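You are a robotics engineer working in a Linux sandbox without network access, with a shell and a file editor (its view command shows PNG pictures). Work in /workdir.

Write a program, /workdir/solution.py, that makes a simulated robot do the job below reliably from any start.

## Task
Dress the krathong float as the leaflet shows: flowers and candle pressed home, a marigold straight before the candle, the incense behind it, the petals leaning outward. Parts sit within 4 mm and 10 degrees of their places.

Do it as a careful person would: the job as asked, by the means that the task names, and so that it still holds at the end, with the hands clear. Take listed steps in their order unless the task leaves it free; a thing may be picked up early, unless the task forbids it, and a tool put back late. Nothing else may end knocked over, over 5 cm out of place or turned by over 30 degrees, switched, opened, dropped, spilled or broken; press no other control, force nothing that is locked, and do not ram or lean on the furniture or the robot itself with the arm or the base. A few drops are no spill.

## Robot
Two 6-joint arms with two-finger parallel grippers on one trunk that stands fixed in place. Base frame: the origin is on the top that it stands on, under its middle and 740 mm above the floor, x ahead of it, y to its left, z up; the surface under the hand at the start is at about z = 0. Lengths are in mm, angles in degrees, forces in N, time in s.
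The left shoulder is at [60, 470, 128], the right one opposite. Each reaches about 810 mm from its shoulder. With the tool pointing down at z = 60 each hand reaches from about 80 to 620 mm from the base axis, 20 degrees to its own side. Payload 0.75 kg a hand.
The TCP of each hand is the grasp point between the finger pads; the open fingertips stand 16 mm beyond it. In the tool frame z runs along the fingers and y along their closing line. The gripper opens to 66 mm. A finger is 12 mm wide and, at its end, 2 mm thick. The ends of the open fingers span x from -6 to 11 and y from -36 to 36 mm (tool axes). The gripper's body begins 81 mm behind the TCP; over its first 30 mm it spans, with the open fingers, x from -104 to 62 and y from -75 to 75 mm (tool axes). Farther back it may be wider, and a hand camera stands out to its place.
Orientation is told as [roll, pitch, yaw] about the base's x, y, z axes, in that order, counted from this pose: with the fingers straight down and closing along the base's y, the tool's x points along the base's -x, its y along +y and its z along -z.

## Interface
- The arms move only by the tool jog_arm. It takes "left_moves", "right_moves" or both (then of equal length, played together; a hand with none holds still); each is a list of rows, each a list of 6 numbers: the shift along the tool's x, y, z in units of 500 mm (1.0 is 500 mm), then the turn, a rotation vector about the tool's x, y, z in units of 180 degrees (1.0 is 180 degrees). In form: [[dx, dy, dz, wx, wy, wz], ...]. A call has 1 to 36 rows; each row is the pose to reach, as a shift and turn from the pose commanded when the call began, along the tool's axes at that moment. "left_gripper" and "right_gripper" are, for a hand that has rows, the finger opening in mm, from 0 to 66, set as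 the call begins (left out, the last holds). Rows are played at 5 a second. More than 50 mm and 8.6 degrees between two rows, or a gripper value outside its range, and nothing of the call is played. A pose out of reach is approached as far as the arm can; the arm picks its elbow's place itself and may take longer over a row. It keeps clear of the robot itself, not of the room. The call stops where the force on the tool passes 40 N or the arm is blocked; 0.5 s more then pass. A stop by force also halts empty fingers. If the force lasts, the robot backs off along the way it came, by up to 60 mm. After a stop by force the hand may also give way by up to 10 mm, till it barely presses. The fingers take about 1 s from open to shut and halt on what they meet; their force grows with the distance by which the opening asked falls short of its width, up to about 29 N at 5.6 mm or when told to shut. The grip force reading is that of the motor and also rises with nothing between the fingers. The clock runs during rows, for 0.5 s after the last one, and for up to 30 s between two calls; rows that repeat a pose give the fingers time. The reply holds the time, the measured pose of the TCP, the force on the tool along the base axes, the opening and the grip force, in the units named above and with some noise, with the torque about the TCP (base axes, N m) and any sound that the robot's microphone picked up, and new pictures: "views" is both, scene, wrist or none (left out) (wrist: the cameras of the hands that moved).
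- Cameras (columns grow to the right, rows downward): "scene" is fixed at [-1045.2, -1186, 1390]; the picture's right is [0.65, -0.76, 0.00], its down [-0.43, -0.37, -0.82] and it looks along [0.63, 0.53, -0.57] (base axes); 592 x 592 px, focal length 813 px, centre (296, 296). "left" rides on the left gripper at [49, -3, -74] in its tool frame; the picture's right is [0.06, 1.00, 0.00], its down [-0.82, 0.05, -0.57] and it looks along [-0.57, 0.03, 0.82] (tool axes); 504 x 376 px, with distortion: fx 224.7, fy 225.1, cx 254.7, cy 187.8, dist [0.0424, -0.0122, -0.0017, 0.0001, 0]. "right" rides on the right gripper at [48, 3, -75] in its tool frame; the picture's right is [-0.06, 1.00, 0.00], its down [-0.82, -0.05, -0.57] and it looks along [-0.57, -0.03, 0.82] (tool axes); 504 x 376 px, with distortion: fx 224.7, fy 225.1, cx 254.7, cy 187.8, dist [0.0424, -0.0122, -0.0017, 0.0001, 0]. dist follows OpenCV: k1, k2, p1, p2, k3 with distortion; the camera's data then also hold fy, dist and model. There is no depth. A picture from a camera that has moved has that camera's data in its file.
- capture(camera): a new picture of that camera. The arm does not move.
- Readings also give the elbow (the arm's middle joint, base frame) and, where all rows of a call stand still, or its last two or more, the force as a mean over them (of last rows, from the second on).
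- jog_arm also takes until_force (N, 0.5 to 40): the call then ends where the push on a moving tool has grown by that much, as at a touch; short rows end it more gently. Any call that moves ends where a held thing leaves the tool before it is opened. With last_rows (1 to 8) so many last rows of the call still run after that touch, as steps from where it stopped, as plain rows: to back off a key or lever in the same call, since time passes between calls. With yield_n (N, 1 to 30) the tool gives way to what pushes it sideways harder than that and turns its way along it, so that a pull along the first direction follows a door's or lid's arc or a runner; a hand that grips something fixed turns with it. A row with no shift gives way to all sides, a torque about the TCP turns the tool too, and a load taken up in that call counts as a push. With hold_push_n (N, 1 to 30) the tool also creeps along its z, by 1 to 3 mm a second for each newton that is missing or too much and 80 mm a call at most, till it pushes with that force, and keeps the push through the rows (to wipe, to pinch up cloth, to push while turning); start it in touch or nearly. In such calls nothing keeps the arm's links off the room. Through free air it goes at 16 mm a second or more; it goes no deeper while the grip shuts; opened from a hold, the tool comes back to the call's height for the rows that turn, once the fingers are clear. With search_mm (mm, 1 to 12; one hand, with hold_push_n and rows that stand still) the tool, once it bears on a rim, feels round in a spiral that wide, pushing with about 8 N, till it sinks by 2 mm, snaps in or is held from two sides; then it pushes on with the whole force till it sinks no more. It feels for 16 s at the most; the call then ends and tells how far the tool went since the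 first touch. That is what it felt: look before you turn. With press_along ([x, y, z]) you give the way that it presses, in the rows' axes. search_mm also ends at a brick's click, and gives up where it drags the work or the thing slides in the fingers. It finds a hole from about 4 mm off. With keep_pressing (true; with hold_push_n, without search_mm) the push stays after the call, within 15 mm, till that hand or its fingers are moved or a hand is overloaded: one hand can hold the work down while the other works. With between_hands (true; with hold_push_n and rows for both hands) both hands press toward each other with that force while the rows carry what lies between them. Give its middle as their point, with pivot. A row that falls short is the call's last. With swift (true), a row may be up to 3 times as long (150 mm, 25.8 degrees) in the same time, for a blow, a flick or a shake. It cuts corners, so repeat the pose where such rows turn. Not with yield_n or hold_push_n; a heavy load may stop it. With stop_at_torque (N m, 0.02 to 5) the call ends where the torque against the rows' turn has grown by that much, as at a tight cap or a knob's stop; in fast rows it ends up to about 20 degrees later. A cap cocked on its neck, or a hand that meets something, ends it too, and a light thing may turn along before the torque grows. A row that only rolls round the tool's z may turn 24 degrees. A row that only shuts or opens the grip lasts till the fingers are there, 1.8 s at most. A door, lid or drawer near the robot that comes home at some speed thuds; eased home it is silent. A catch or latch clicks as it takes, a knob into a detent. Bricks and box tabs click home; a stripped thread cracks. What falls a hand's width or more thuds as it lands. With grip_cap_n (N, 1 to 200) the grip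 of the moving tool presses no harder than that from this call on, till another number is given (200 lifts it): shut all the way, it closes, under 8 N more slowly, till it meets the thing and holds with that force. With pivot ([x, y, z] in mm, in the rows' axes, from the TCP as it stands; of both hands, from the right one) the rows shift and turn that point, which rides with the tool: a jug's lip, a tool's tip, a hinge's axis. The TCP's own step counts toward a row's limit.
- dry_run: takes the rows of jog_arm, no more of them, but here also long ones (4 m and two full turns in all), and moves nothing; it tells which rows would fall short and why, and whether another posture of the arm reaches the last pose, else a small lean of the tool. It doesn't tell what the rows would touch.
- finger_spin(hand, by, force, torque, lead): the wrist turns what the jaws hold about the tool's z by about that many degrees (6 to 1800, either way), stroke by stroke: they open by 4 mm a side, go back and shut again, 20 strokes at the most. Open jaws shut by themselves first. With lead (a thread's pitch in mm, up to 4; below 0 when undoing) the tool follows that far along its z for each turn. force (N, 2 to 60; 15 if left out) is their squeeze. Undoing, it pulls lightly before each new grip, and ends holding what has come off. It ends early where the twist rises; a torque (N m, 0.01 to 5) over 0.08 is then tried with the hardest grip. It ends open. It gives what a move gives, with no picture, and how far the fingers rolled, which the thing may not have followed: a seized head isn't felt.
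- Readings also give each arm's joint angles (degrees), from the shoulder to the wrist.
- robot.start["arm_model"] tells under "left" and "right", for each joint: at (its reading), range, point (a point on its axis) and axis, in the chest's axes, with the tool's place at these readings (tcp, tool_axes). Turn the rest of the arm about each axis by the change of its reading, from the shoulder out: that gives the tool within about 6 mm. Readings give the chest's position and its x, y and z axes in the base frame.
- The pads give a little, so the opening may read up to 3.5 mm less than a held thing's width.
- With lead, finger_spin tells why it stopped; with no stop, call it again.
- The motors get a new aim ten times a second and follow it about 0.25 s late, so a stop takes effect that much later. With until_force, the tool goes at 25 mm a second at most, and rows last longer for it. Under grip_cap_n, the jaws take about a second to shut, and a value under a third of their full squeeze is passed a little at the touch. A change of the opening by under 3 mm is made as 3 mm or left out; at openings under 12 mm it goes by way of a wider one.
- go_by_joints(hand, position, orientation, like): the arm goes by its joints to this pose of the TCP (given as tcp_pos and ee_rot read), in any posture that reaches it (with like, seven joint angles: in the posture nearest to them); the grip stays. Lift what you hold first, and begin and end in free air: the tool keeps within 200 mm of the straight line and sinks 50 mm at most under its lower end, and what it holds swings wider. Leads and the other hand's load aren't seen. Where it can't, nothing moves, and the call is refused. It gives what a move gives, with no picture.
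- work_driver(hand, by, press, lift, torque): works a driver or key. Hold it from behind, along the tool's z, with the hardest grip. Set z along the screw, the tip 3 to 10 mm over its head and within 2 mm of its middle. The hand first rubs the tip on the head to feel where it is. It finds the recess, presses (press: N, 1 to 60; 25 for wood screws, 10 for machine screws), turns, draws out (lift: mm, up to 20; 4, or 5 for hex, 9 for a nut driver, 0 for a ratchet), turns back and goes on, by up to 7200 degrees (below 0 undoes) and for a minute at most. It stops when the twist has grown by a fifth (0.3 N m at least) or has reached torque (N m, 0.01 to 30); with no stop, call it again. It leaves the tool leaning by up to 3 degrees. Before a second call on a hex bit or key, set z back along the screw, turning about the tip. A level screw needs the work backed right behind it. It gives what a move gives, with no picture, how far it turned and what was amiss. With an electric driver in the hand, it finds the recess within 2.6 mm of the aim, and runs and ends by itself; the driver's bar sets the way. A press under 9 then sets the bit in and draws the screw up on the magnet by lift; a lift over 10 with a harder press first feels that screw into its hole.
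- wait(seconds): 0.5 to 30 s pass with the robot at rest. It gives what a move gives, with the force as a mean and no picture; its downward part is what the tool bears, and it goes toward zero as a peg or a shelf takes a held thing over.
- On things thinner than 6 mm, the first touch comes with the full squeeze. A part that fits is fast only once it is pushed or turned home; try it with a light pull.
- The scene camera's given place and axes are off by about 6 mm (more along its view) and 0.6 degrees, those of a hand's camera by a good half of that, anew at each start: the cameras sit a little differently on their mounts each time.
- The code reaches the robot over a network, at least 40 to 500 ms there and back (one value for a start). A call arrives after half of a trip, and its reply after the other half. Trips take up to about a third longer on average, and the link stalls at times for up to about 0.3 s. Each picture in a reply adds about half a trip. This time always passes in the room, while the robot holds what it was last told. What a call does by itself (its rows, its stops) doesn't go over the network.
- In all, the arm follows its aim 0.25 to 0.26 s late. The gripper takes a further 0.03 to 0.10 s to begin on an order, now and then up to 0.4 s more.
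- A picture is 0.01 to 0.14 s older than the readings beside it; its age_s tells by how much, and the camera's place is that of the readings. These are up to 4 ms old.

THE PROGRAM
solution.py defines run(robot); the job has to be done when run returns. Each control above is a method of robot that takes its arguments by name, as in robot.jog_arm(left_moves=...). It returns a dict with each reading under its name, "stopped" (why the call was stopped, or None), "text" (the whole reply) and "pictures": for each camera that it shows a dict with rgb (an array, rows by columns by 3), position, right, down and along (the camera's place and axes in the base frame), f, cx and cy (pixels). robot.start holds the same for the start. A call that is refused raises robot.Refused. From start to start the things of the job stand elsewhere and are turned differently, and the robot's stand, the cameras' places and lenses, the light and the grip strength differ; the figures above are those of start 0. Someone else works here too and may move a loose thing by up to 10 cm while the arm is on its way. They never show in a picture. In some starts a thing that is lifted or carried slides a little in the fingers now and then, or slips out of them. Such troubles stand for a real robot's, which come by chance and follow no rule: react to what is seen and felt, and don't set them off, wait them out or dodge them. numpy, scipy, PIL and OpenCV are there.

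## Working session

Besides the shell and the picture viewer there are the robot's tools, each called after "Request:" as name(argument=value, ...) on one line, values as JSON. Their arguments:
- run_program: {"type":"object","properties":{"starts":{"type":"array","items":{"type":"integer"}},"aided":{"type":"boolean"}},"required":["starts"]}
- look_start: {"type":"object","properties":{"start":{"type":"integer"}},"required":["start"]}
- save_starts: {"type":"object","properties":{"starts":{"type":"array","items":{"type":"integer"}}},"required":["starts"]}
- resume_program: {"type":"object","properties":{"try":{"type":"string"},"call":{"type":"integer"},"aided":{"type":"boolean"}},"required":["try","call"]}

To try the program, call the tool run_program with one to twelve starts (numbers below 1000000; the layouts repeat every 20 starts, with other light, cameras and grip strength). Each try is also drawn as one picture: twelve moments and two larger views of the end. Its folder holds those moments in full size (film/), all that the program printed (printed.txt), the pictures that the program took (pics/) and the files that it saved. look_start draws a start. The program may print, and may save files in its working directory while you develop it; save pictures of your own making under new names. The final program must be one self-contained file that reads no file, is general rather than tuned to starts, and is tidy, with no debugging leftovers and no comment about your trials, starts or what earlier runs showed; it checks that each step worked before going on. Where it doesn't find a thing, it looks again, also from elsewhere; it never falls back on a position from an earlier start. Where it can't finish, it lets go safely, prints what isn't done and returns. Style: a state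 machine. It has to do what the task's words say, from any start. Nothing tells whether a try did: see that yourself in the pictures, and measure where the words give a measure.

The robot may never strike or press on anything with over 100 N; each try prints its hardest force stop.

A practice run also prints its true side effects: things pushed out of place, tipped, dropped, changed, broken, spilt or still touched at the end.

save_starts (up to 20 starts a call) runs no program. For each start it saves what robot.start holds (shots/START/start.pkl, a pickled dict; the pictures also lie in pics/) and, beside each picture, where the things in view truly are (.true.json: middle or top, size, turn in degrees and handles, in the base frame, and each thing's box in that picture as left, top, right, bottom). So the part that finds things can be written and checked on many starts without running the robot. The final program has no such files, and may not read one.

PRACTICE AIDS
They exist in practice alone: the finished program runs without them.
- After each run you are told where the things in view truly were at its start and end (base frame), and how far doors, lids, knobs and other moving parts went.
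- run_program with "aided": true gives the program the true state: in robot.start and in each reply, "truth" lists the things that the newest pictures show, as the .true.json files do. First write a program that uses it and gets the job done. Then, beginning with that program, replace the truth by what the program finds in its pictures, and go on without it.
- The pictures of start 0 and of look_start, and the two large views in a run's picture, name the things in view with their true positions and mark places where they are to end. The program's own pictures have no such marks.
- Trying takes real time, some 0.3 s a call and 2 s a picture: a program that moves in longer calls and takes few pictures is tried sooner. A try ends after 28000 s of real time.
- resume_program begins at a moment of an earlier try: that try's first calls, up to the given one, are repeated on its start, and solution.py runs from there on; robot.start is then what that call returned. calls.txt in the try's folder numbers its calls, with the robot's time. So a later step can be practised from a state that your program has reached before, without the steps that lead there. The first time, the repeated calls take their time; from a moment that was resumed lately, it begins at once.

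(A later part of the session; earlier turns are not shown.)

```bash
cd /workdir && cat src/h_job.py
```

```text
# ---------------------------------------------------------------- the job

PARKED = {"left": hand_pose(vec(240, 420, 260), -15), "right": hand_pose(vec(240, -410, 260), 15)}
OVERVIEW = {"left": ((330, 330), (330, 60)), "right": ((330, -300), (330, -130), (300, 40))}
OFFER = shift(300, -30, 225) @ rot_z(-105) @ rot_y(-70)     # where a petal passes from hand to hand, tip along x
AIM_OFF = (0, 0, 0.5, 0.9, 0, 1.2, 1.4, 0, 1.7, 2.0, 0.7, 2.4)      # by how much to aim beside a seat after misses
FIRM_PUSH, HARDEST_PUSH = 35, 43        # N
PATIENCE, SETBACK = 90, 8       # the steps that one part may take, and as how many a trouble counts


class Job:
    """The state machine. Each state does one step, checks it and returns the next state."""

    def __init__(self, robot):
        self.robot, self.bench = robot, Bench()
        self.slice = self.bench.slice
        self.hands = {side: Hand(robot, side) for side in ("left", "right")}
        self.hand = self.hands["right"]
        self.kind = self.seat = self.home = self.line = None
        self.misses = self.effort = self.drags = 0
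        self.alarms = 0             # how often the slice has seemed gone, for this part, without having moved
        self.surveyed = []
        self.searched = False       # whether a fallen petal has been looked for since the last sign of one
        self.lost_at = None         # where that sign was
        self.wanted = None          # a part that takes extra steps to get at
        self.edge_grip = None       # the left hand's grip while it holds a petal by the edges
        self.trouble = None         # the last thing that went wrong

    def run(self):
        state = self.survey
        while state and self.effort < PATIENCE + 3 * SETBACK:
            self.effort += 1
            if self.effort > PATIENCE:
                state = self.give_up
            note('==', state.__name__)
            try:
                state = state()
            except (Trouble, self.robot.Refused, ValueError, IndexError, cv2.error) as trouble:
                note('TROUBLE', trouble, not isinstance(trouble, Trouble) and _tb.format_exc())
                self.effort, self.trouble, state = self.effort + SETBACK, trouble, self.recover
        self.report()

    def report(self):
        for kind in KINDS:
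            count = sum(seat.kind == kind and not seat.part for seat in self.slice.seats)
            if count:
                print(f"Not done: {count} x {kind} not set in the slice.")
            count = sum(seat.kind == kind and seat.doubtful for seat in self.slice.seats if seat.part)
            if count:
                print(f"Not sure: {count} x {kind} set, but not found to be home.")
        if self.effort > PATIENCE:
            print(f"Gave up: {self.trouble or 'a part does not go in'}.")

    # Moves and looks that the states share.

    def use(self, side):
        """Make this the working hand, with the other one out of its way."""
        if self.hand.side != side:
            self.travel(PARKED[self.hand.side])
            self.hand = self.hands[side]
        return self.hand

    def travel(self, pose, **options):
        self.hand.follow(route(self.hand, pose, self.bench.obstacles()), **options)

    def look_at(self, target, height, turn=0, lean=5):
        self.travel(viewpoint(self.hand, target, height, turn, lean, self.bench.obstacles()))
        return self.hand.look()

    def overview(self):
        return [self.look_at(vec(x, y, 20), 250) for x, y in OVERVIEW[self.hand.side]]

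    def find(self, thing, views=None):
        """Look for a thing where it was, then wherever an overview suggests."""
        def places():
            if thing.pose is not None:
                yield thing.pose
            yield from thing.candidates(views or self.overview())
        for place in places():
            for height, turn, lean in ((215, 0, 10), (200, -40, 20), (200, 40, 20)):
                if thing.track(self.hand, self.look_at(apply(place, thing.top * UP), height, turn, lean)):
                    return
        raise Trouble(f"the {thing.name} is nowhere to be seen")

    def calibrate(self):
        """Learn the working hand's errors from views of the slice; return an overview."""
        hand = self.hand
        views = self.overview()
        hand.white = table_colour(views)
        for view in views:
            view.paint(hand.white)
        self.find(self.slice, views)
        sights = []
        for height, turn, lean in ((175, -55, 15), (175, 0, 28), (175, 55, 15), (165, 15, 0),
                                   (150, -30, 25), (150, 30, 25), (150, 0, 12)):
            if len(sights) < 4:
                view = self.look_at(apply(self.slice.pose, SLICE_TOP * UP), height, turn, lean)
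                sights += [view] * self.slice.track(hand, view)
        if len(sights) < 2:
            raise Trouble("the slice shows too poorly to go by")
        hand.find_fingers(views + sights)
        hand.calibrate(sights)
        note('offsets', hand.offsets, 'mount', difference(hand.mount, hand.stated_mount)[:3])
        self.find(self.slice)
        for view in views:
            view.pose = hand.model(view.read, hand.offsets) @ hand.mount
        return views

    def drag(self, thing, way):
        """Press the fingertips on a thing and draw it along; tell whether there was room to do that."""
        hand = self.hand
        cost, grip = self.bench.plan_drag(hand, thing, way)
        note('drag', thing.name, way, 'cost', cost)
        if cost >= BLOCKED:
            return False
        self.travel(raised(thing.pose @ grip, 45), grip=12)
        before = thing.pose
        if not thing.track(hand, hand.look()) or length(difference(thing.pose, before)) > 15:
            raise Trouble(f"the {thing.name} is not where it was")
        hand.go(raised(thing.pose @ grip, -3), 8)
        start = hand.read
        hand.bear([start] * 2, FINGERTIPS, -20 * UP)
        hand.bear(hand.straight(start, shift(way) @ start, 8), FINGERTIPS, 3 * unit(way) - 20 * UP)
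        hand.relax()
        thing.pose = shift(way) @ thing.pose
        hand.go(raised(hand.pose, 45))
        self.find(thing)
        return True

    def over_seat(self, height):
        """The hand's pose with the held part's point this high over the mouth of its seat."""
        return raised(self.slice.pose @ self.home @ inverse(self.hand.part.local), self.kind.depth + height)

    def mouth(self):
        return (self.slice.pose @ self.seat.pose)[:3, 3]

    def offset(self):
        """Where the held part's point is, counted from the mouth of its seat."""
        return self.hand.part.pose[:3, 3] - self.mouth()

    def backdrop(self, pose):
        """From 0 to 1, how plain the slice is behind the held part's point, seen with the hand in this pose."""
        hand = self.hand
        if not self.kind.pin:
            return 1.0
        eye, pin = (pose @ hand.mount)[:3, 3], apply(pose @ hand.part.local, np.outer((-3, 0, 3, 6), UP))
        behind = eye + (pin - eye) * (eye[2] - SLICE_TOP) / (eye[2] - pin[:, 2:])
        like_pin = [seat for seat in self.slice.seats if seat.part or self.kind.name != "incense"]
        holes = apply(self.slice.pose, np.reshape([seat.pose[:3, 3] for seat in like_pin], (-1, 3)))
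        return min(ramp(np.linalg.norm(holes[:, None] - behind, axis=2).min(initial=99), 3.5, 6.5),
                   1 - self.bench.obstacles().hidden(eye, behind[1]))

    def sight(self):
        """Find the slice in a new view, and the held part too where its point shows well.

        After two false alarms, a view that shows the slice too poorly is passed over.
        """
        hand = self.hand
        view = hand.look()
        if not hand.holds():
            raise Trouble(f"the {self.kind.name} has slipped out")
        if not self.slice.track(hand, view) and self.alarms < 2:
            self.alarms += 1
            raise Trouble("the slice is not where it was")
        if self.backdrop(hand.pose) > 0.5 and self.offset()[2] > 1.8:
            hand.part.track_in_hand(view)
        note('off', self.offset(), 'turn', difference(hand.part.pose, self.slice.pose @ self.home)[3:])

    def sight_fallen(self, petal, turn, slack):
        view = self.look_at(apply(petal.pose @ BLADE, 25 * UP), 150, turn)
        petal.rack.track(self.hand, view)
        return petal.locate(view, vec(1, slack, slack, slack, 1.5, 1.5))

    def push(self, line, point, limit, enough=lambda: False):
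        """Push down along the vertical through a read pose, ever harder, until it snaps or that is enough.

        If the robot stops for the force, the push simply ends.
        """
        hand, bias = self.hand, np.zeros(6)
        with contextlib.suppress(Trouble):
            for force in range(7, limit + 1, 4):
                if hand.snapped or enough():
                    break
                upright = raised(line, hand.read[2, 3] - line[2, 3])
                bias[3:] += 0.6 * (hand.solve(upright) - hand.solve(hand.read))[3:] * (force > 7)
                hand.bear([upright] * 2, point, -force * UP, bias)
                note('press', force, difference(hand.read, line), hand.force, hand.snapped, hand.part and self.offset()[2])

    def swing_back(self):
        """A stick that stands on the slice swivels in the fingers with every miss; undo that once it has added up."""
        hand, part = self.hand, self.hand.part
        ahead = unit(hand.pose[:3, 0] * vec(1, 1, 0))
        swing = ahead @ (self.mouth() - (hand.pose @ part.taken)[:3, 3])
        note('swing', float(swing))
        if abs(swing) > 7:
            hand.bear(hand.straight(hand.read, shift(ahead * swing) @ hand.read, 4), part.local[:3, 3], -4 * UP)
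            part.local = part.gripped = part.taken

    def lose(self, part):
        """The part that the working hand had is gone."""
        note('LOST', part.pose[:3, 3])
        self.lost_at, self.searched = part.pose[:3, 3] * vec(1, 1, 0), False
        part.holder = self.hand.part = self.edge_grip = None

    # The states.

    def survey(self):
        """Let each hand learn its errors and find the slice and its racks."""
        for side in ("left", "right"):
            if side not in self.surveyed:
                self.use(side)
                views = self.calibrate()
                for rack in self.bench.racks:
                    if rack.parts[0].kind.side == side:
                        self.find(rack, views)
                self.surveyed.append(side)
        self.effort = 0
        return self.choose

    def choose(self):
        """Take up the next kind of part in the leaflet's order."""
        self.alarms = 0
        wanted = {seat.kind for seat in self.slice.seats if not seat.part}
        self.kind = next((kind for kind in KINDS.values() if kind.name in wanted), None)
        if self.kind is None:
            return self.finish
        if self.hand.side != self.kind.side:
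            self.use(self.kind.side)
            self.find(self.slice)
            self.drags = 0
        if self.kind.name == "petal" and not self.searched:
            return self.search
        if length((self.slice.pose[:3, 3] - self.hand.shoulder)[:2]) > REACH_LIMITS[self.hand.side]:
            if length(self.bench.station(self.hand) - self.slice.pose[:3, 3]) > 25 + 15 * self.drags:
                return self.draw_slice
        return self.pick

    def draw_slice(self):
        """Bring the slice within easy reach of the working hand."""
        if not self.drag(self.slice, self.bench.station(self.hand) - self.slice.pose[:3, 3]):
            return self.pick
        self.drags += 1
        return self.choose

    def draw_rack(self):
        """Draw a rack a little away from the shoulder, next to which the hand cannot work."""
        rack = self.wanted.rack
        self.find(rack)
        if rack.origin is None or length((rack.pose - rack.origin)[:3, 3]) > 1.5 * RACK_SHIFT:
            rack.origin = rack.pose
        rack.drags += 1
        way = self.bench.clear_of_shoulder(self.hand, self.wanted)
        if length(way) > 8:
            self.drag(rack, way)
        return self.pick

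    def seek_stick(self):
        """An incense stick that is not where it belongs may have been jolted half out of its hole."""
        stick, sights = self.wanted, []
        mouth = apply(stick.rack.pose @ stick.place, self.kind.depth * UP)
        self.hand.grip(66)
        for turn, lean in ((-65, 15), (0, 25), (65, 15)):
            view = self.look_at(mouth + 40 * UP, 215, turn, lean)
            if stick.rack.track(self.hand, view):
                sights.append((view, stick.rack.pose))
        stick.doubts = 0 if len(sights) > 1 and stick.seek(sights) else 2
        return self.pick

    def pick(self):
        """Take the easiest part of the kind out of its rack."""
        hand, kind = self.hand, self.kind
        parts = [part for part in self.bench.parts if part.kind is kind and part.holder in self.bench.racks
                 and part.doubts < 2]
        if not parts:
            if kind.name == "petal":
                return self.search
            raise Trouble(f"there is no {kind.name} in the rack")
        self.wanted = max(parts, key=lambda part: part.doubts)
        if kind.name == "incense" and self.wanted.doubts:
            return self.seek_stick
        cost, part, grip = self.bench.plan_pick(hand, parts)
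        note(kind.name, 'pick cost', round(cost, 2), part.pose[:3, 3], hand.solve(part.pose @ grip), grip[2, 3])
        cramped = length((part.pose[:3, 3] - hand.shoulder)[:2]) < 200 and part.rack.drags < 4
        if cramped and (cost >= BLOCKED or len(part.tried) > 1):
            self.wanted = part
            return self.draw_rack
        if cost >= BLOCKED:
            raise Trouble(f"no {kind.name} can be reached")
        self.travel(part.hover(grip), grip=max(kind.opening, WIDE))
        before, view = part.pose, hand.look()
        tracked = part.holder.track(hand, view)
        note('moved', tracked, difference(part.pose, before), 'shown', part.shown(view))
        if tracked and length(difference(part.pose, before)) > 12:
            return self.pick
        part.tried.append(grip)
        if not tracked:
            self.find(part.holder)
            return self.pick
        if part.shown(view) < (0.6 if kind.name == "incense" and len(part.tried) < 4 else 0.1):
            note('MISSING')
            part.doubts += 1
            return self.pick
        goal = part.pose @ grip
        if length((part.backed(goal, 55) - hand.pose)[:2, 3]) > 4:
            hand.go(part.backed(goal, (hand.pose - goal)[2, 3] - 12), 10)
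        hand.go(part.backed(goal, 10), 10)
        hand.creep(np.zeros(3), goal[:3, 3])
        if length(hand.pose[:3, 3] - goal[:3, 3]) > 5:
            raise Trouble(f"the fingers do not get round the {kind.name}")
        hand.grip(kind.shut, grip_cap_n=kind.squeeze)
        note('width', hand.width, difference(hand.pose, goal))
        if not kind.widths[0] < hand.width < kind.widths[1]:
            part.doubts += 1
            raise Trouble(f"the {kind.name} is not in the fingers")
        hand.part, hand.snapped, self.misses = part.taken_by(hand, grip[:3, 3]), False, 0
        return self.draw_out

    def draw_out(self):
        """Lift the part. A stiff pin that leans outward would wedge and take its light rack along."""
        hand, part, start = self.hand, self.hand.part, self.hand.pose
        if self.kind.name in ("candle", "incense"):
            mouth = part.pose[:3, 3] + part.pose[:3, 2] * (RACK_TOP - part.pose[2, 3])
            axis = unit(UP + 0.04 * unit(part.rack.pose[:3, 3] - mouth * vec(1, 1, 0)))
            leaning = nudge(start, np.r_[0, 0, 0, np.degrees(np.cross(part.pose[:3, 2], axis))], mouth)
            hand.follow([hand.reading_for(raised(leaning, height)) for height in (1, 4, 9, 14)])
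            if part.rack.rise(hand.look(), mouth) > 6:
                hand.go(start, 5)
                hand.part, part.holder, part.local = None, part.rack, part.place
                raise Trouble(f"the {self.kind.name} sticks in its rack")
        hand.go(raised(hand.pose, self.kind.depth + 15 - (hand.pose - start)[2, 3]), 7)
        return self.carry

    def search(self):
        """See whether a petal lies flat, on its rack or on the table."""
        hand, petals = self.hand, [part for part in self.bench.parts if part.kind is self.kind]
        rack, loose = petals[0].rack, [part for part in petals if part.holder is not self.slice]
        views = self.overview()
        if self.lost_at is not None:
            views += [self.look_at(self.lost_at, 250, turn, 0) for turn in (-70, 70)]
        for turn, lean in ((-60, 5), (0, -10), (60, 5)):
            views.append(self.look_at(apply(rack.pose, RACK_TOP * UP), 220, turn, lean))
            rack.track(hand, views[-1])
        for level in (Level(RACK_TOP), Level(0.0)):
            for place in level.candidates(views):
                if rack.covers(place[:3, 3]) != (level.top > RACK_TOP):
                    continue
                petal = min(loose, key=lambda part: part.claim(views[-3:], place[:3, 3]))
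                note('FOUND', place[:2, 3], heading(place[:, 0]), level.top, petals.index(petal))
                before = petal.holder, petal.local
                petal.holder, petal.local, petal.votes = level, level.petal_at(place), 0
                if all(self.sight_fallen(petal, turn, slack) for turn, slack in ((-50, 8), (50, 3))):
                    self.wanted = petal
                    return self.take_up
                petal.holder, petal.local = before
        self.searched = True
        if not any(part.holder is rack and part.doubts < 2 for part in loose):
            raise Trouble("a petal is nowhere to be seen")
        return self.choose

    def take_up(self):
        """A petal that lies flat can only be lifted by its edges."""
        hand, petal = self.hand, self.wanted
        cost, frame, grip = self.bench.plan_edge_grip(hand, petal)
        note('edge grip', cost, hand.solve(frame @ grip))
        if cost >= BLOCKED:
            raise Trouble("the fallen petal cannot be reached")
        self.travel(raised(frame @ grip, 70), grip=66)
        view = hand.look()
        petal.rack.track(hand, view)
        if not petal.locate(view, vec(1, 4, 4, 4, 1.5, 1.5)):
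            raise Trouble("the fallen petal is not where it was")
        frame = self.bench.plan_edge_grip(hand, petal)[1]
        hand.go(raised(frame @ grip, 10), 10)
        hand.creep(np.zeros(3), (frame @ grip)[:3, 3])
        hand.lean_on(np.clip((hand.pose - frame @ grip)[2, 3], 0, 3) + 1.5)
        note('down', difference(hand.pose, frame @ grip), hand.force)
        hand.part, self.edge_grip = petal, grip
        petal.holder, petal.local = hand, inverse(hand.pose) @ petal.pose
        hand.grip(30, grip_cap_n=8)         # far enough for the fingers to follow as the soft petal gives
        note('edge width', hand.width, difference(hand.pose, frame @ grip))
        obstacles = self.bench.obstacles([petal.rack])
        hand.go(max((shift(frame[:3, 0] * along + 45 * UP) @ hand.pose for along in (0, -22, 22)),
                    key=lambda pose: obstacles.gaps(pose, hand.width, petal).min()), 6)
        return self.offer

    def offer(self):
        """See that the petal is in the left hand, and hold it out, upright, to the right one."""
        giver = self.use("left")
        if giver.width < 35 or not giver.part.locate(giver.look(), vec(2, 3, 3, 4, 2, 8), giver.width):
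            self.lose(giver.part)
            return self.choose
        self.travel(OFFER @ self.edge_grip)
        self.hand = self.hands["right"]
        return self.take_over

    def take_over(self):
        """Take the offered petal by its faces; then the left hand lets go and makes room."""
        hand, giver, kind = self.hand, self.hands["left"], self.kind
        petal = copy.copy(giver.part)
        petal.holder, petal.local = Level(0.0), petal.pose
        middle = apply(petal.pose @ BLADE, 25 * UP)
        self.travel(viewpoint(hand, middle, middle[2] + 70, -10, 45, self.bench.obstacles()), grip=50)
        if not petal.locate(hand.look(), vec(12, 12, 12, 5, 5, 5), giver.width):
            raise Trouble("the offered petal does not show")
        for slack in (3.0, 1.5):
            grip = min((grip for _, grip in kind.grips[:2]), key=lambda grip: abs(hand.solve(petal.pose @ grip)[5]))
            hand.go(petal.backed(petal.pose @ grip, 25 + 10 * slack), 15)
            petal.locate(hand.look(), np.full(6, slack), giver.width)
        grip = min((grip for _, grip in kind.grips[:2]), key=lambda grip: abs(hand.solve(petal.pose @ grip)[5]))
        for _ in range(2):
            hand.go(petal.pose @ grip, 8)
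        hand.grip(kind.shut, grip_cap_n=kind.squeeze)
        note('taken over', hand.width, difference(hand.pose, petal.pose @ grip))
        if not kind.widths[0] < hand.width < kind.widths[1]:
            raise Trouble("the offered petal is not in the fingers")
        petal.taken_by(hand, grip[:3, 3])
        hand.part, giver.part, self.edge_grip = giver.part, None, None
        hand.part.holder, hand.part.local, hand.part.gripped = hand, petal.local, petal.local
        hand.part.spread = hand.part.spread + vec(0.2, 2.5, 2.5, 0, 0.2, 0.4)
        hand.snapped, self.misses = False, 0
        giver.grip(66)
        giver.go(giver.pose @ shift(0, 0, -60), 10)
        giver.follow(route(giver, PARKED["left"], self.bench.obstacles()))
        self.find(self.slice)
        return self.carry

    def carry(self):
        """Bring the part over its seat."""
        hand, part = self.hand, self.hand.part
        cost, self.seat, self.home = self.bench.plan_place(hand, part, part.local,
                                                           self.bench.open_seats(hand, self.kind))
        note('place cost', round(cost, 2), 'seat', self.slice.seats.index(self.seat), hand.solve(self.over_seat(0)))
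        if cost >= BLOCKED:
            raise Trouble(f"no seat for the {self.kind.name} can be reached")
        self.travel(max((self.over_seat(height) for height in (32, 38, 26, 45)), key=self.backdrop))
        before = self.slice.pose
        self.sight()
        return self.carry if length(difference(self.slice.pose, before)) > 12 else self.align

    def align(self):
        """Come down on the seat in steps, looking each time."""
        hand, part = self.hand, self.hand.part
        for _ in range(3):
            aim = self.over_seat(16)
            hand.go(aim, 6)
            self.sight()
            if length(difference(self.over_seat(16), aim)) < 4:
                break
        hand.creep(part.local[:3, 3], self.mouth() + 9 * UP)
        if self.offset()[2] > 6.5:
            hand.creep(part.local[:3, 3], self.mouth() + 4.5 * UP)
        self.sight()
        return self.enter

    def enter(self):
        """Put the point into the mouth, so lightly that a miss does no harm; after misses, aim around it."""
        hand, point = self.hand, self.hand.part.local[:3, 3]
        aim = self.mouth() + apply(rot_z(137 * self.misses), vec(AIM_OFF[self.misses % len(AIM_OFF)], 0, 0))
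        hand.creep(point, aim, 3.5)
        for count in range(4):
            note('probe', self.offset(), hand.force)
            if self.offset()[2] < -3.5 or count and hand.force[2] > 4:
                break
            hand.lean_on(2.5)
        note('entered', self.offset(), hand.force)
        return self.sink if self.offset()[2] < -2.8 else self.back_off

    def back_off(self):
        """Lift a part that does not go in. A point that stands on the slice tells how far it reaches."""
        hand, part = self.hand, self.hand.part
        note('BLOCKED')
        height = self.offset()[2]
        part.bumped((np.clip(height, -1.5, 0.5) - height) * (height > -5))
        if self.kind.name == "incense" and height > -5:
            self.swing_back()
        hand.relax()
        if hand.snapped:
            return self.release
        hand.go(raised(hand.pose, 26 - min(height, 0)), 6, touching=True)
        self.misses += 1
        part.missed.append(self.home)
        if self.misses == 7 and self.kind.name == "petal":
            return self.lay_down
        if self.misses % 6 == 0:
            self.find(self.slice)
        if self.misses % 3 == 0:
            return self.carry
        if self.kind.pin:
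            self.sight()
        return self.align

    def sink(self):
        """Lower the part to the bottom of its seat; the hand has to follow its aim."""
        hand, kind = self.hand, self.kind
        self.line = hand.read
        for depth in (11, kind.depth + 1) if kind.snaps else (8, 12, kind.depth + 1):
            hand.go(raised(hand.pose, -max(depth + self.offset()[2], 1)), 4, touching=True)
            note('sunk', self.offset()[2], hand.force, hand.width)
            pushed_back = depth < kind.depth and hand.force[2] > 7
            if (pushed_back or self.offset()[2] > -depth / 2) and not hand.snapped:
                return self.back_off
        return self.press

    def press(self):
        """Push the part home: one that snaps in until it is heard to, a petal, which bruises, only lightly."""
        hand, kind = self.hand, self.kind
        point = hand.part.local[:3, 3]
        if kind.snaps:
            self.push(self.line, point, FIRM_PUSH, lambda: length(hand.force) > FIRM_PUSH - 3)
            return self.release

        def seated():
            return self.offset()[2] < 1.5 - kind.depth and hand.force[2] > 5
        if kind.pin:
            self.push(self.line, point, 11, seated)
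        else:
            for _ in range(5):
                if seated() or hand.force[2] > 7:
                    break
                hand.lean_on(2.5)
                note('lean', self.offset()[2], hand.force)
        short = self.offset()[2] + kind.depth
        if short > (4.5 if self.misses < 6 else 8) or kind.pin and short < -8:
            return self.back_off
        return self.release

    def release(self):
        hand, part = self.hand, self.hand.part
        hand.relax()
        hand.grip(self.kind.opening)
        hand.part, part.holder, part.local, self.seat.part = None, self.slice, self.home, part
        self.misses = 0
        return self.inspect

    def inspect(self):
        """Back away and see that the part stands in its seat, if need be from higher up as well."""
        hand, seat, part = self.hand, self.seat, self.seat.part
        gaping = []
        for _ in range(2):
            hand.go(within_reach(hand, part.backed(hand.pose, 45)), 10)
            view = hand.look()
            tracked = self.slice.track(hand, view)
            seat.doubtful = not (tracked and part.stands(view))
            note('after', not seat.doubtful, part.shown(view))
            if not seat.doubtful:
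                break
            gaping.append(tracked and part.shown(view) < 0.3 and self.slice.gapes(view, seat))
        if seat.doubtful and any(gaping):
            seat.part = None
            self.lose(part)
            return self.choose
        if self.kind.snaps and not hand.snapped:
            seat.doubtful = True
            if self.misses < 3:
                return self.push_down
        self.effort, self.trouble = 0, None
        return self.choose

    def push_down(self):
        """Press a part that has not snapped in home from above, with the shut fingertips."""
        hand, part = self.hand, self.seat.part
        cost, grip = self.bench.plan_push(hand, part)
        note('PUSH', cost)
        if cost >= BLOCKED:
            raise Trouble(f"there is no room to press the {self.kind.name} from above")
        self.travel(raised(part.pose @ grip, 25), grip=4)
        self.slice.track(hand, hand.look())
        hand.go(raised(part.pose @ grip, 10), 6)
        hand.creep(FINGERTIPS, apply(part.pose @ grip, FINGERTIPS) - UP)
        self.push(hand.read, FINGERTIPS, HARDEST_PUSH if self.misses else FIRM_PUSH)
        hand.relax()
        hand.go(raised(hand.pose, 10), 10)
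        hand.grip(WIDE)
        self.misses += 1
        return self.inspect

    def recover(self):
        """After a trouble: stop pushing, come up and get one's bearings again."""
        hand = self.hand
        hand.relax()
        if hand.holds() and hand.snapped:
            return self.release
        if hand.part and not hand.holds():
            self.lose(hand.part)
        if not hand.part and self.kind and hand.width < self.kind.opening - 3:
            hand.grip(self.kind.opening)
        if self.edge_grip is not None and not hand.part:
            hand.go(hand.pose @ shift(0, 0, -50), 10, touching=True)
        elif hand.pose[2, 3] < 200:
            hand.go(within_reach(hand, raised(hand.pose, 45)), 10, touching=True)
        if len(self.surveyed) < 2:
            return self.survey
        if self.edge_grip is not None:
            return self.offer
        before = self.slice.pose
        self.find(self.slice)
        if length(difference(self.slice.pose, before)) > 8:
            self.alarms = 0
        return self.carry if hand.part else self.choose

    def lay_down(self):
        """Lay the held part on a clear spot of the table; a petal can be taken up afresh from there."""
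        hand = self.hand
        rest = self.bench.plan_rest(hand)
        self.travel(raised(rest, 40))
        hand.go(rest, 6)
        hand.grip(min(hand.width + 25, 66))
        self.lose(hand.part)
        hand.go(within_reach(hand, raised(rest, 60)), 10)
        return self.choose

    def give_up(self):
        for hand in self.hands.values():
            if hand.holds():
                self.use(hand.side)
                self.lay_down()
        return self.finish()

    def finish(self):
        self.travel(PARKED[self.hand.side])


def run(robot):
    Job(robot).run()
```

```bash
cd /workdir && cat src/b_arm.py src/d_hand.py
```

```text
# ---------------------------------------------------------------- the arms

UPPER_ARM, FOREARM, HAND = vec(60.0, 0.0, 300.0), 300.0, 199.7
JOINT_LOW = vec(-170, -98, 24, -165, -100, -168)
JOINT_HIGH = vec(170, 66, 160, 165, 121, 168)
STIFFNESS = np.radians(vec(43, 265, 227, 10.4, 37, 10.4))      # N m per degree
PLAY = vec(0.22, 0.7, 0.45, 0.05, 0.05, 0.35)                  # half the friction band, degrees


class Trouble(Exception):
    """A step did not work out; the text says how."""


class Arm:
    """One arm. Its poses are as the motors read them; see Hand for true ones."""

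    def __init__(self, robot, side):
        self.robot, self.side = robot, side
        self.signs = vec(-1, 1, 1, -1, 1, -1) if side == "left" else np.ones(6)
        self.shoulder = robot.start["chest position"] + vec(*robot.start["arm_model"][side]["point"][1])
        self.take(robot.start)
        self.command = self.read.copy()
        self.snapped = False        # whether the part in hand has been heard to snap in, and not to pop out again
        self.sag = np.zeros(6)      # what the aim of each joint has to add for it to get there
        self.load = np.zeros(6)     # where each joint's aim lies in its friction band, -1 to 1
        self.lags = []              # by how much the joints trailed their aims after each step of a creep

    def take(self, reply):
        def reading(name):
            return np.array(reply[f"{self.side}_{name}"], float)
        roll, pitch, yaw = reading("ee_rot")
        self.read = shift(reading("tcp_pos")) @ rot_z(yaw) @ rot_y(pitch) @ rot_x(roll) @ rot_y(180)
        self.joints = reading("joint angles")[[0, 1, 3, 4, 5, 6]] * self.signs
        self.force = reading("contact_force")
        self.width = float(reading("width"))
        self.reply = reply

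    def frames(self, q):
        waist = shift(self.shoulder) @ rot_z(q[0])
        upper = waist @ rot_y(q[1])
        elbow = upper @ shift(UPPER_ARM) @ rot_y(q[2])
        roll = elbow @ shift(0, 0, FOREARM) @ rot_z(q[3])
        wrist = roll @ rot_y(q[4])
        return waist, upper, elbow, roll, wrist, wrist @ shift(0, 0, HAND) @ rot_z(q[5])

    def forward(self, q):
        return self.frames(q)[-1]

    def solve(self, pose):
        """Joint angles for a pose, elbow up; the arm stretches toward one that is too far."""
        wrist = pose[:3, 3] - HAND * pose[:3, 2] - self.shoulder
        upper, offset = length(UPPER_ARM), np.arctan2(UPPER_ARM[0], UPPER_ARM[2])
        bend = np.arccos(np.clip((wrist @ wrist - upper ** 2 - FOREARM ** 2) / (2 * upper * FOREARM), -1, 1))
        lift = np.arctan2(length(wrist[:2]), wrist[2]) - np.arctan2(FOREARM * np.sin(bend),
                                                                    upper + FOREARM * np.cos(bend))
        q = [heading(wrist), np.degrees(lift - offset), np.degrees(bend + offset)]
        m = (rot_y(-q[1] - q[2]) @ rot_z(-q[0]) @ pose)[:3, :3]
        return np.r_[q, np.degrees([np.arctan2(m[1, 2], m[0, 2]), np.arccos(np.clip(m[2, 2], -1, 1)),
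                                    np.arctan2(m[2, 1], -m[2, 0])])]

    def margin(self, pose):
        """Degrees by which the pose stays inside the joints' useful ranges."""
        q = self.solve(pose)
        return float(min((q - JOINT_LOW).min(), (JOINT_HIGH - q).min(), q[4] - 15.0))

    def send(self, poses, grip=None, **options):
        """Play commanded poses as rows and keep track of the command and the joints' friction."""
        before, aim_before, self.lags = self.joints, self.solve(self.command), []
        steps = [inverse(self.command) @ pose for pose in poses]
        options[f"{self.side}_moves"] = [np.r_[s[:3, 3] / 500, rotvec_of(s) / 180].tolist() for s in steps]
        if grip is not None:
            options[f"{self.side}_gripper"] = float(grip)
        self.take(self.robot.jog_arm(**options))
        self.snapped = (self.snapped or "snap" in self.reply["text"]) and not re.search(r"\bpop\b", self.reply["text"])
        if self.reply["stopped"] or "out of reach" in self.reply["text"]:
            self.command, self.load = self.read.copy(), np.zeros(6)
            raise Trouble(f"the {self.side} arm stopped: {self.reply['stopped'] or 'out of reach'}")
        self.command = poses[-1]
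        slip = self.solve(self.command) - aim_before - (self.joints - before)
        self.load = np.clip(self.load + slip / PLAY, -1, 1)

    def play(self, aims, **options):
        """Command these joint angles in turn, in rows and calls of a size that the robot takes."""
        poses, last = [], self.command
        for goal in map(self.forward, aims):
            change = difference(goal, last)
            count = int(max(length(change[:3]) / 48, length(change[3:]) / 8.4)) + 1
            poses += [nudge(last, change * k / count) for k in range(1, count + 1)]
            last = goal
        while poses:
            count = 1
            while count < min(len(poses), 36) and length(difference(poses[count], self.command)[3:]) < 165:
                count += 1
            self.send(poses[:count], **options)
            poses = poses[count:]

    def follow(self, path, touching=False, **options):
        """Pass through read poses, with each joint's aim led across its friction band."""
        q, load, aims = self.solve(self.read), self.load, []
        if not touching:
            self.sag = self.solve(self.command) - q - load * PLAY
        load = load * (np.abs([self.solve(pose) - q for pose in path]).max(axis=0) > 0.01)
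        for pose in path:
            step = self.solve(pose) - q
            q, load = q + step, np.where(np.abs(step) > 0.05, np.sign(step), load)
            aims.append(q + self.sag + load * PLAY)
        self.play(aims, **options)
        self.load = load

    def bear(self, path, point, force, bias=0.0):
        """Pass through read poses while a point of the tool pushes with this force."""
        aims = []
        for pose in path:
            q = self.solve(pose)
            torques = [np.cross(apply(pose, point) - frame[:3, 3], force) @ frame[:3, axis] / 1000
                       for frame, axis in zip(self.frames(q), (2, 1, 1, 2, 1, 2))]
            aims.append(q + self.sag + torques / STIFFNESS + np.sign(torques) * PLAY * (0, 1, 0, 0, 0, 0) + bias)
        self.play(aims)
        self.load = np.zeros(6)

    def lean_on(self, depth):
        """Aim the shoulder lower by about this much, to tell a joint that sticks from a touch."""
        reach = length((self.read[:3, 3] - self.shoulder)[:2])
        self.play([self.solve(self.command) + vec(0, np.degrees(depth / reach), 0, 0, 0, 0)] * 2)

    def relax(self):
        """Stop pushing, so slowly that the arm does not rebound, and stay in place."""
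        aim, slack = self.solve(self.command), self.solve(self.read) + self.sag
        self.play([slack + (aim - slack) * share for share in (0.75, 0.5, 0.3, 0.15, 0.05, 0, 0)])
        self.load = np.zeros(6)

    def grip(self, opening, **options):
        self.send([self.command] * 2, grip=opening, **options)

    def straight(self, start, goal, step):
        """Poses on a straight line; the hand turns the way that its joints allow."""
        q0, q1 = self.solve(start), self.solve(goal)
        turn = max(length(difference(goal, start)[3:]), abs(q1[5] - q0[5] - q1[0] + q0[0]))
        count = int(max(length(goal[:3, 3] - start[:3, 3]) / step, turn / 7.0)) + 1
        path = []
        for t in np.arange(1, count + 1) / count:
            pose = nudge(start, difference(goal, start) * t) if turn < 20 else self.forward(q0 + (q1 - q0) * t)
            pose[:3, 3] = start[:3, 3] * (1 - t) + goal[:3, 3] * t
            path.append(pose)
        return path


# ---------------------------------------------------------------- the hands

FINGERTIPS = vec(2, 0, 16)
FINGER_EDGE = np.array([[-5.4, -1.0], [-2.6, 15.2], [7.6, 15.2], [20.4, -22.0]])     # tool x, z
FINGER = np.array([[2 + x * half, y, z] for z, half, thick in ((16, 5.5, 2), (-30, 19.5, 17))
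                   for x in (-1, 1) for y in (0, thick)])
JOINT_ERROR = vec(0.8, 0.8, 3.0, 2.0, 4.0)          # usual offsets of joints 2 to 6, degrees


def camera_pose(picture):
    pose = shift(picture["position"])
    pose[:3, :3] = Rotation.from_matrix(np.transpose([picture[k] for k in ("right", "down", "along")])).as_matrix()
    return pose


def table_colour(views):
    """The commonest colour on the work area."""
    area = np.array([[x, y, 0.0] for x in range(120, 480, 8) for y in range(-420, 420, 8)])
    colours = np.vstack([sample(v.raw, p[v.shows(p) & (p[:, 1] < v.centre[1])])
                         for v in views for p in [v.project(area)]]) + 1.0
    logs = np.log(colours)
    marks = np.c_[logs[:, 1] / 0.25, (logs[:, [0, 2]] - logs[:, 1:2]) / 0.04]
    plain = marks[::7][np.abs(marks[::7, 1:]).max(axis=1) < 9]
    votes = [(np.abs(marks - mark).max(axis=1) < 1).sum() for mark in plain]
    return np.median(colours[np.abs(marks - plain[np.argmax(votes)]).max(axis=1) < 1.5], axis=0)


class Hand(Arm):
    """An arm with its camera. It learns from pictures where its fingers truly are."""

    def __init__(self, robot, side):
        super().__init__(robot, side)
        self.mount = self.stated_mount = inverse(self.read) @ camera_pose(robot.start["pictures"][side])
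        self.white = np.full(3, 160.0)
        self.offsets = np.zeros(6)      # true joint angles less the read ones
        self.model_doubt = vec(10.0, 4.0)       # of the height and the tilt
        self.trim = np.zeros(6)         # what the last picture added to the model
        self.trimmed_at = None
        self.part = None                # what it holds

    def model(self, read, offsets):
        q = self.solve(read)
        return self.forward(q + offsets) @ inverse(self.forward(q)) @ read

    def true(self, read):
        return nudge(self.model(read, self.offsets), self.trim)

    def reading_for(self, pose):
        return self.model(nudge(pose, -self.trim), -self.offsets)

    @property
    def pose(self):
        return self.true(self.read)

    def go(self, pose, step=25.0, **options):
        """Straight to a true pose."""
        self.follow(self.straight(self.read, self.reading_for(pose), step), **options)

    def creep(self, point, goal, beyond=0.0):
        """Lower a point of the tool to a place nearly below it, or through that place and beyond.

        Only the shoulder and the wrist move, since the other joints stick too much for small steps.
        The shoulder's motion shakes the wrist free, so that it trails its aim by its sag alone.
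        """
        q, aim, lags = self.solve(self.read), self.solve(self.command), self.lags

        def miss(change):
            pose = self.forward(q + vec(0, change[0], 0, change[1], change[2], 0))
            return (apply(self.true(pose), point) - goal) * vec(1, 1, 0.2)
        drop, roll, pitch = least_squares(miss, vec(0.1, 0, 0), bounds=([0, -5, -4], [5, 5, 4])).x
        drop += np.degrees(beyond / length((goal - self.shoulder)[:2]))
        if lags:
            lags = lags + [aim - q]
            aim[3:5] = (q + np.mean(lags, axis=0))[3:5]
        else:
            aim += (vec(0, 1, 0, 0, 0, 0) - self.load) * PLAY
        steps = int(drop / 0.4) + 2
        self.play([aim + vec(0, drop * k / steps, 0, roll, pitch, 0) for k in range(steps + 1)])
        self.load, self.lags = vec(0, 1, 0, 0, 0, 0), lags or [self.solve(self.command) - self.solve(self.read)]
        note('creep', vec(drop, roll, pitch), 'left over', goal - beyond * UP - apply(self.pose, point))

    def holds(self):
        return self.part is not None and self.width > self.part.kind.widths[0]

    def look(self):
        """A view from where the hand is now."""
        picture = self.robot.capture(camera=self.side)["pictures"][self.side]
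        self.read, kept = camera_pose(picture) @ inverse(self.stated_mount), 0.0
        if self.trimmed_at is not None:
            moved = difference(self.read, self.trimmed_at)
            kept = np.exp(-length(moved[:3]) / 250 - length(moved[3:]) / 60)
        self.trim, self.trimmed_at = self.trim * kept, self.read if kept else None
        view = View(picture, self.pose @ self.mount, self.white)
        view.read, view.doubt = self.read, self.model_doubt * np.sqrt(1.02 - kept ** 2)
        view.cover = [apply(self.pose, (FINGER + vec(0, self.width / 2, 0)) * vec(1, side, 1)) for side in (-1, 1)]
        if self.part:
            view.cover += [apply(self.part.pose, body) for body in (self.part.kind.body, self.part.kind.stem)]
        note(view)
        return view

    def level(self, view, pose):
        """Take the height and tilt at which a flat thing appears as the hand's own error."""
        tcp = self.pose[:3, 3]
        tilt = np.r_[np.zeros(3), np.degrees(np.cross(pose[:3, 2], UP))]
        pose = nudge(pose, tilt, tcp)
        self.trim, self.trimmed_at = self.trim + tilt - np.r_[0, 0, pose[2, 3], 0, 0, 0], self.read
        moved = self.pose @ self.mount @ inverse(view.pose)
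        view.pose, view.cover = moved @ view.pose, [apply(moved, body) for body in view.cover]
        return flat(pose[0, 3], pose[1, 3], heading(pose[:, 0]))

    def find_fingers(self, views):
        """Find the camera's place on the hand from the outline of the open fingertips."""
        view = copy.copy(views[0])
        view.pose, view.raw = self.mount, np.max([v.raw for v in views], axis=0)
        view.paint(self.white)

        def match(pose, reach):
            rows = []
            for side in (-0.5, 0.5):
                edge = np.insert(FINGER_EDGE, 1, side * self.width, axis=1)
                points, normals = silhouette(view, apply(pose, edge), 2.0)
                tip = apply(inverse(pose), points)[:, 2] > 0
                rows.append(trace(view, points[tip], normals[tip], "black", reach))
            return np.vstack(rows)
        fit = Fit(view, np.eye(4), match, vec(6, 3, 6, 0.1, 0.1, 0.2), (20, 10, 4, 2), shift(self.mount[:3, 3]))
        if fit.count < 40:
            raise Trouble("the fingertips do not show clearly")
        self.mount = inverse(fit.pose) @ self.mount

    def calibrate(self, views):
        """Find the joint offsets that put the table level and at zero in all these levelled views."""
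        def errors(offsets):
            found = []
            for view in views:
                error = self.model(view.read, np.r_[0, offsets]) @ self.mount @ inverse(view.pose)
                found += [apply(error, view.pose[:3, 3])[2] - view.pose[2, 3], *np.degrees(error[:2, 2]) / 0.3]
            return np.r_[found, offsets / JOINT_ERROR]
        self.offsets = np.r_[0, least_squares(errors, self.offsets[1:]).x]
        self.model_doubt, self.trim, self.trimmed_at = vec(2.0, 0.7), np.zeros(6), None
```

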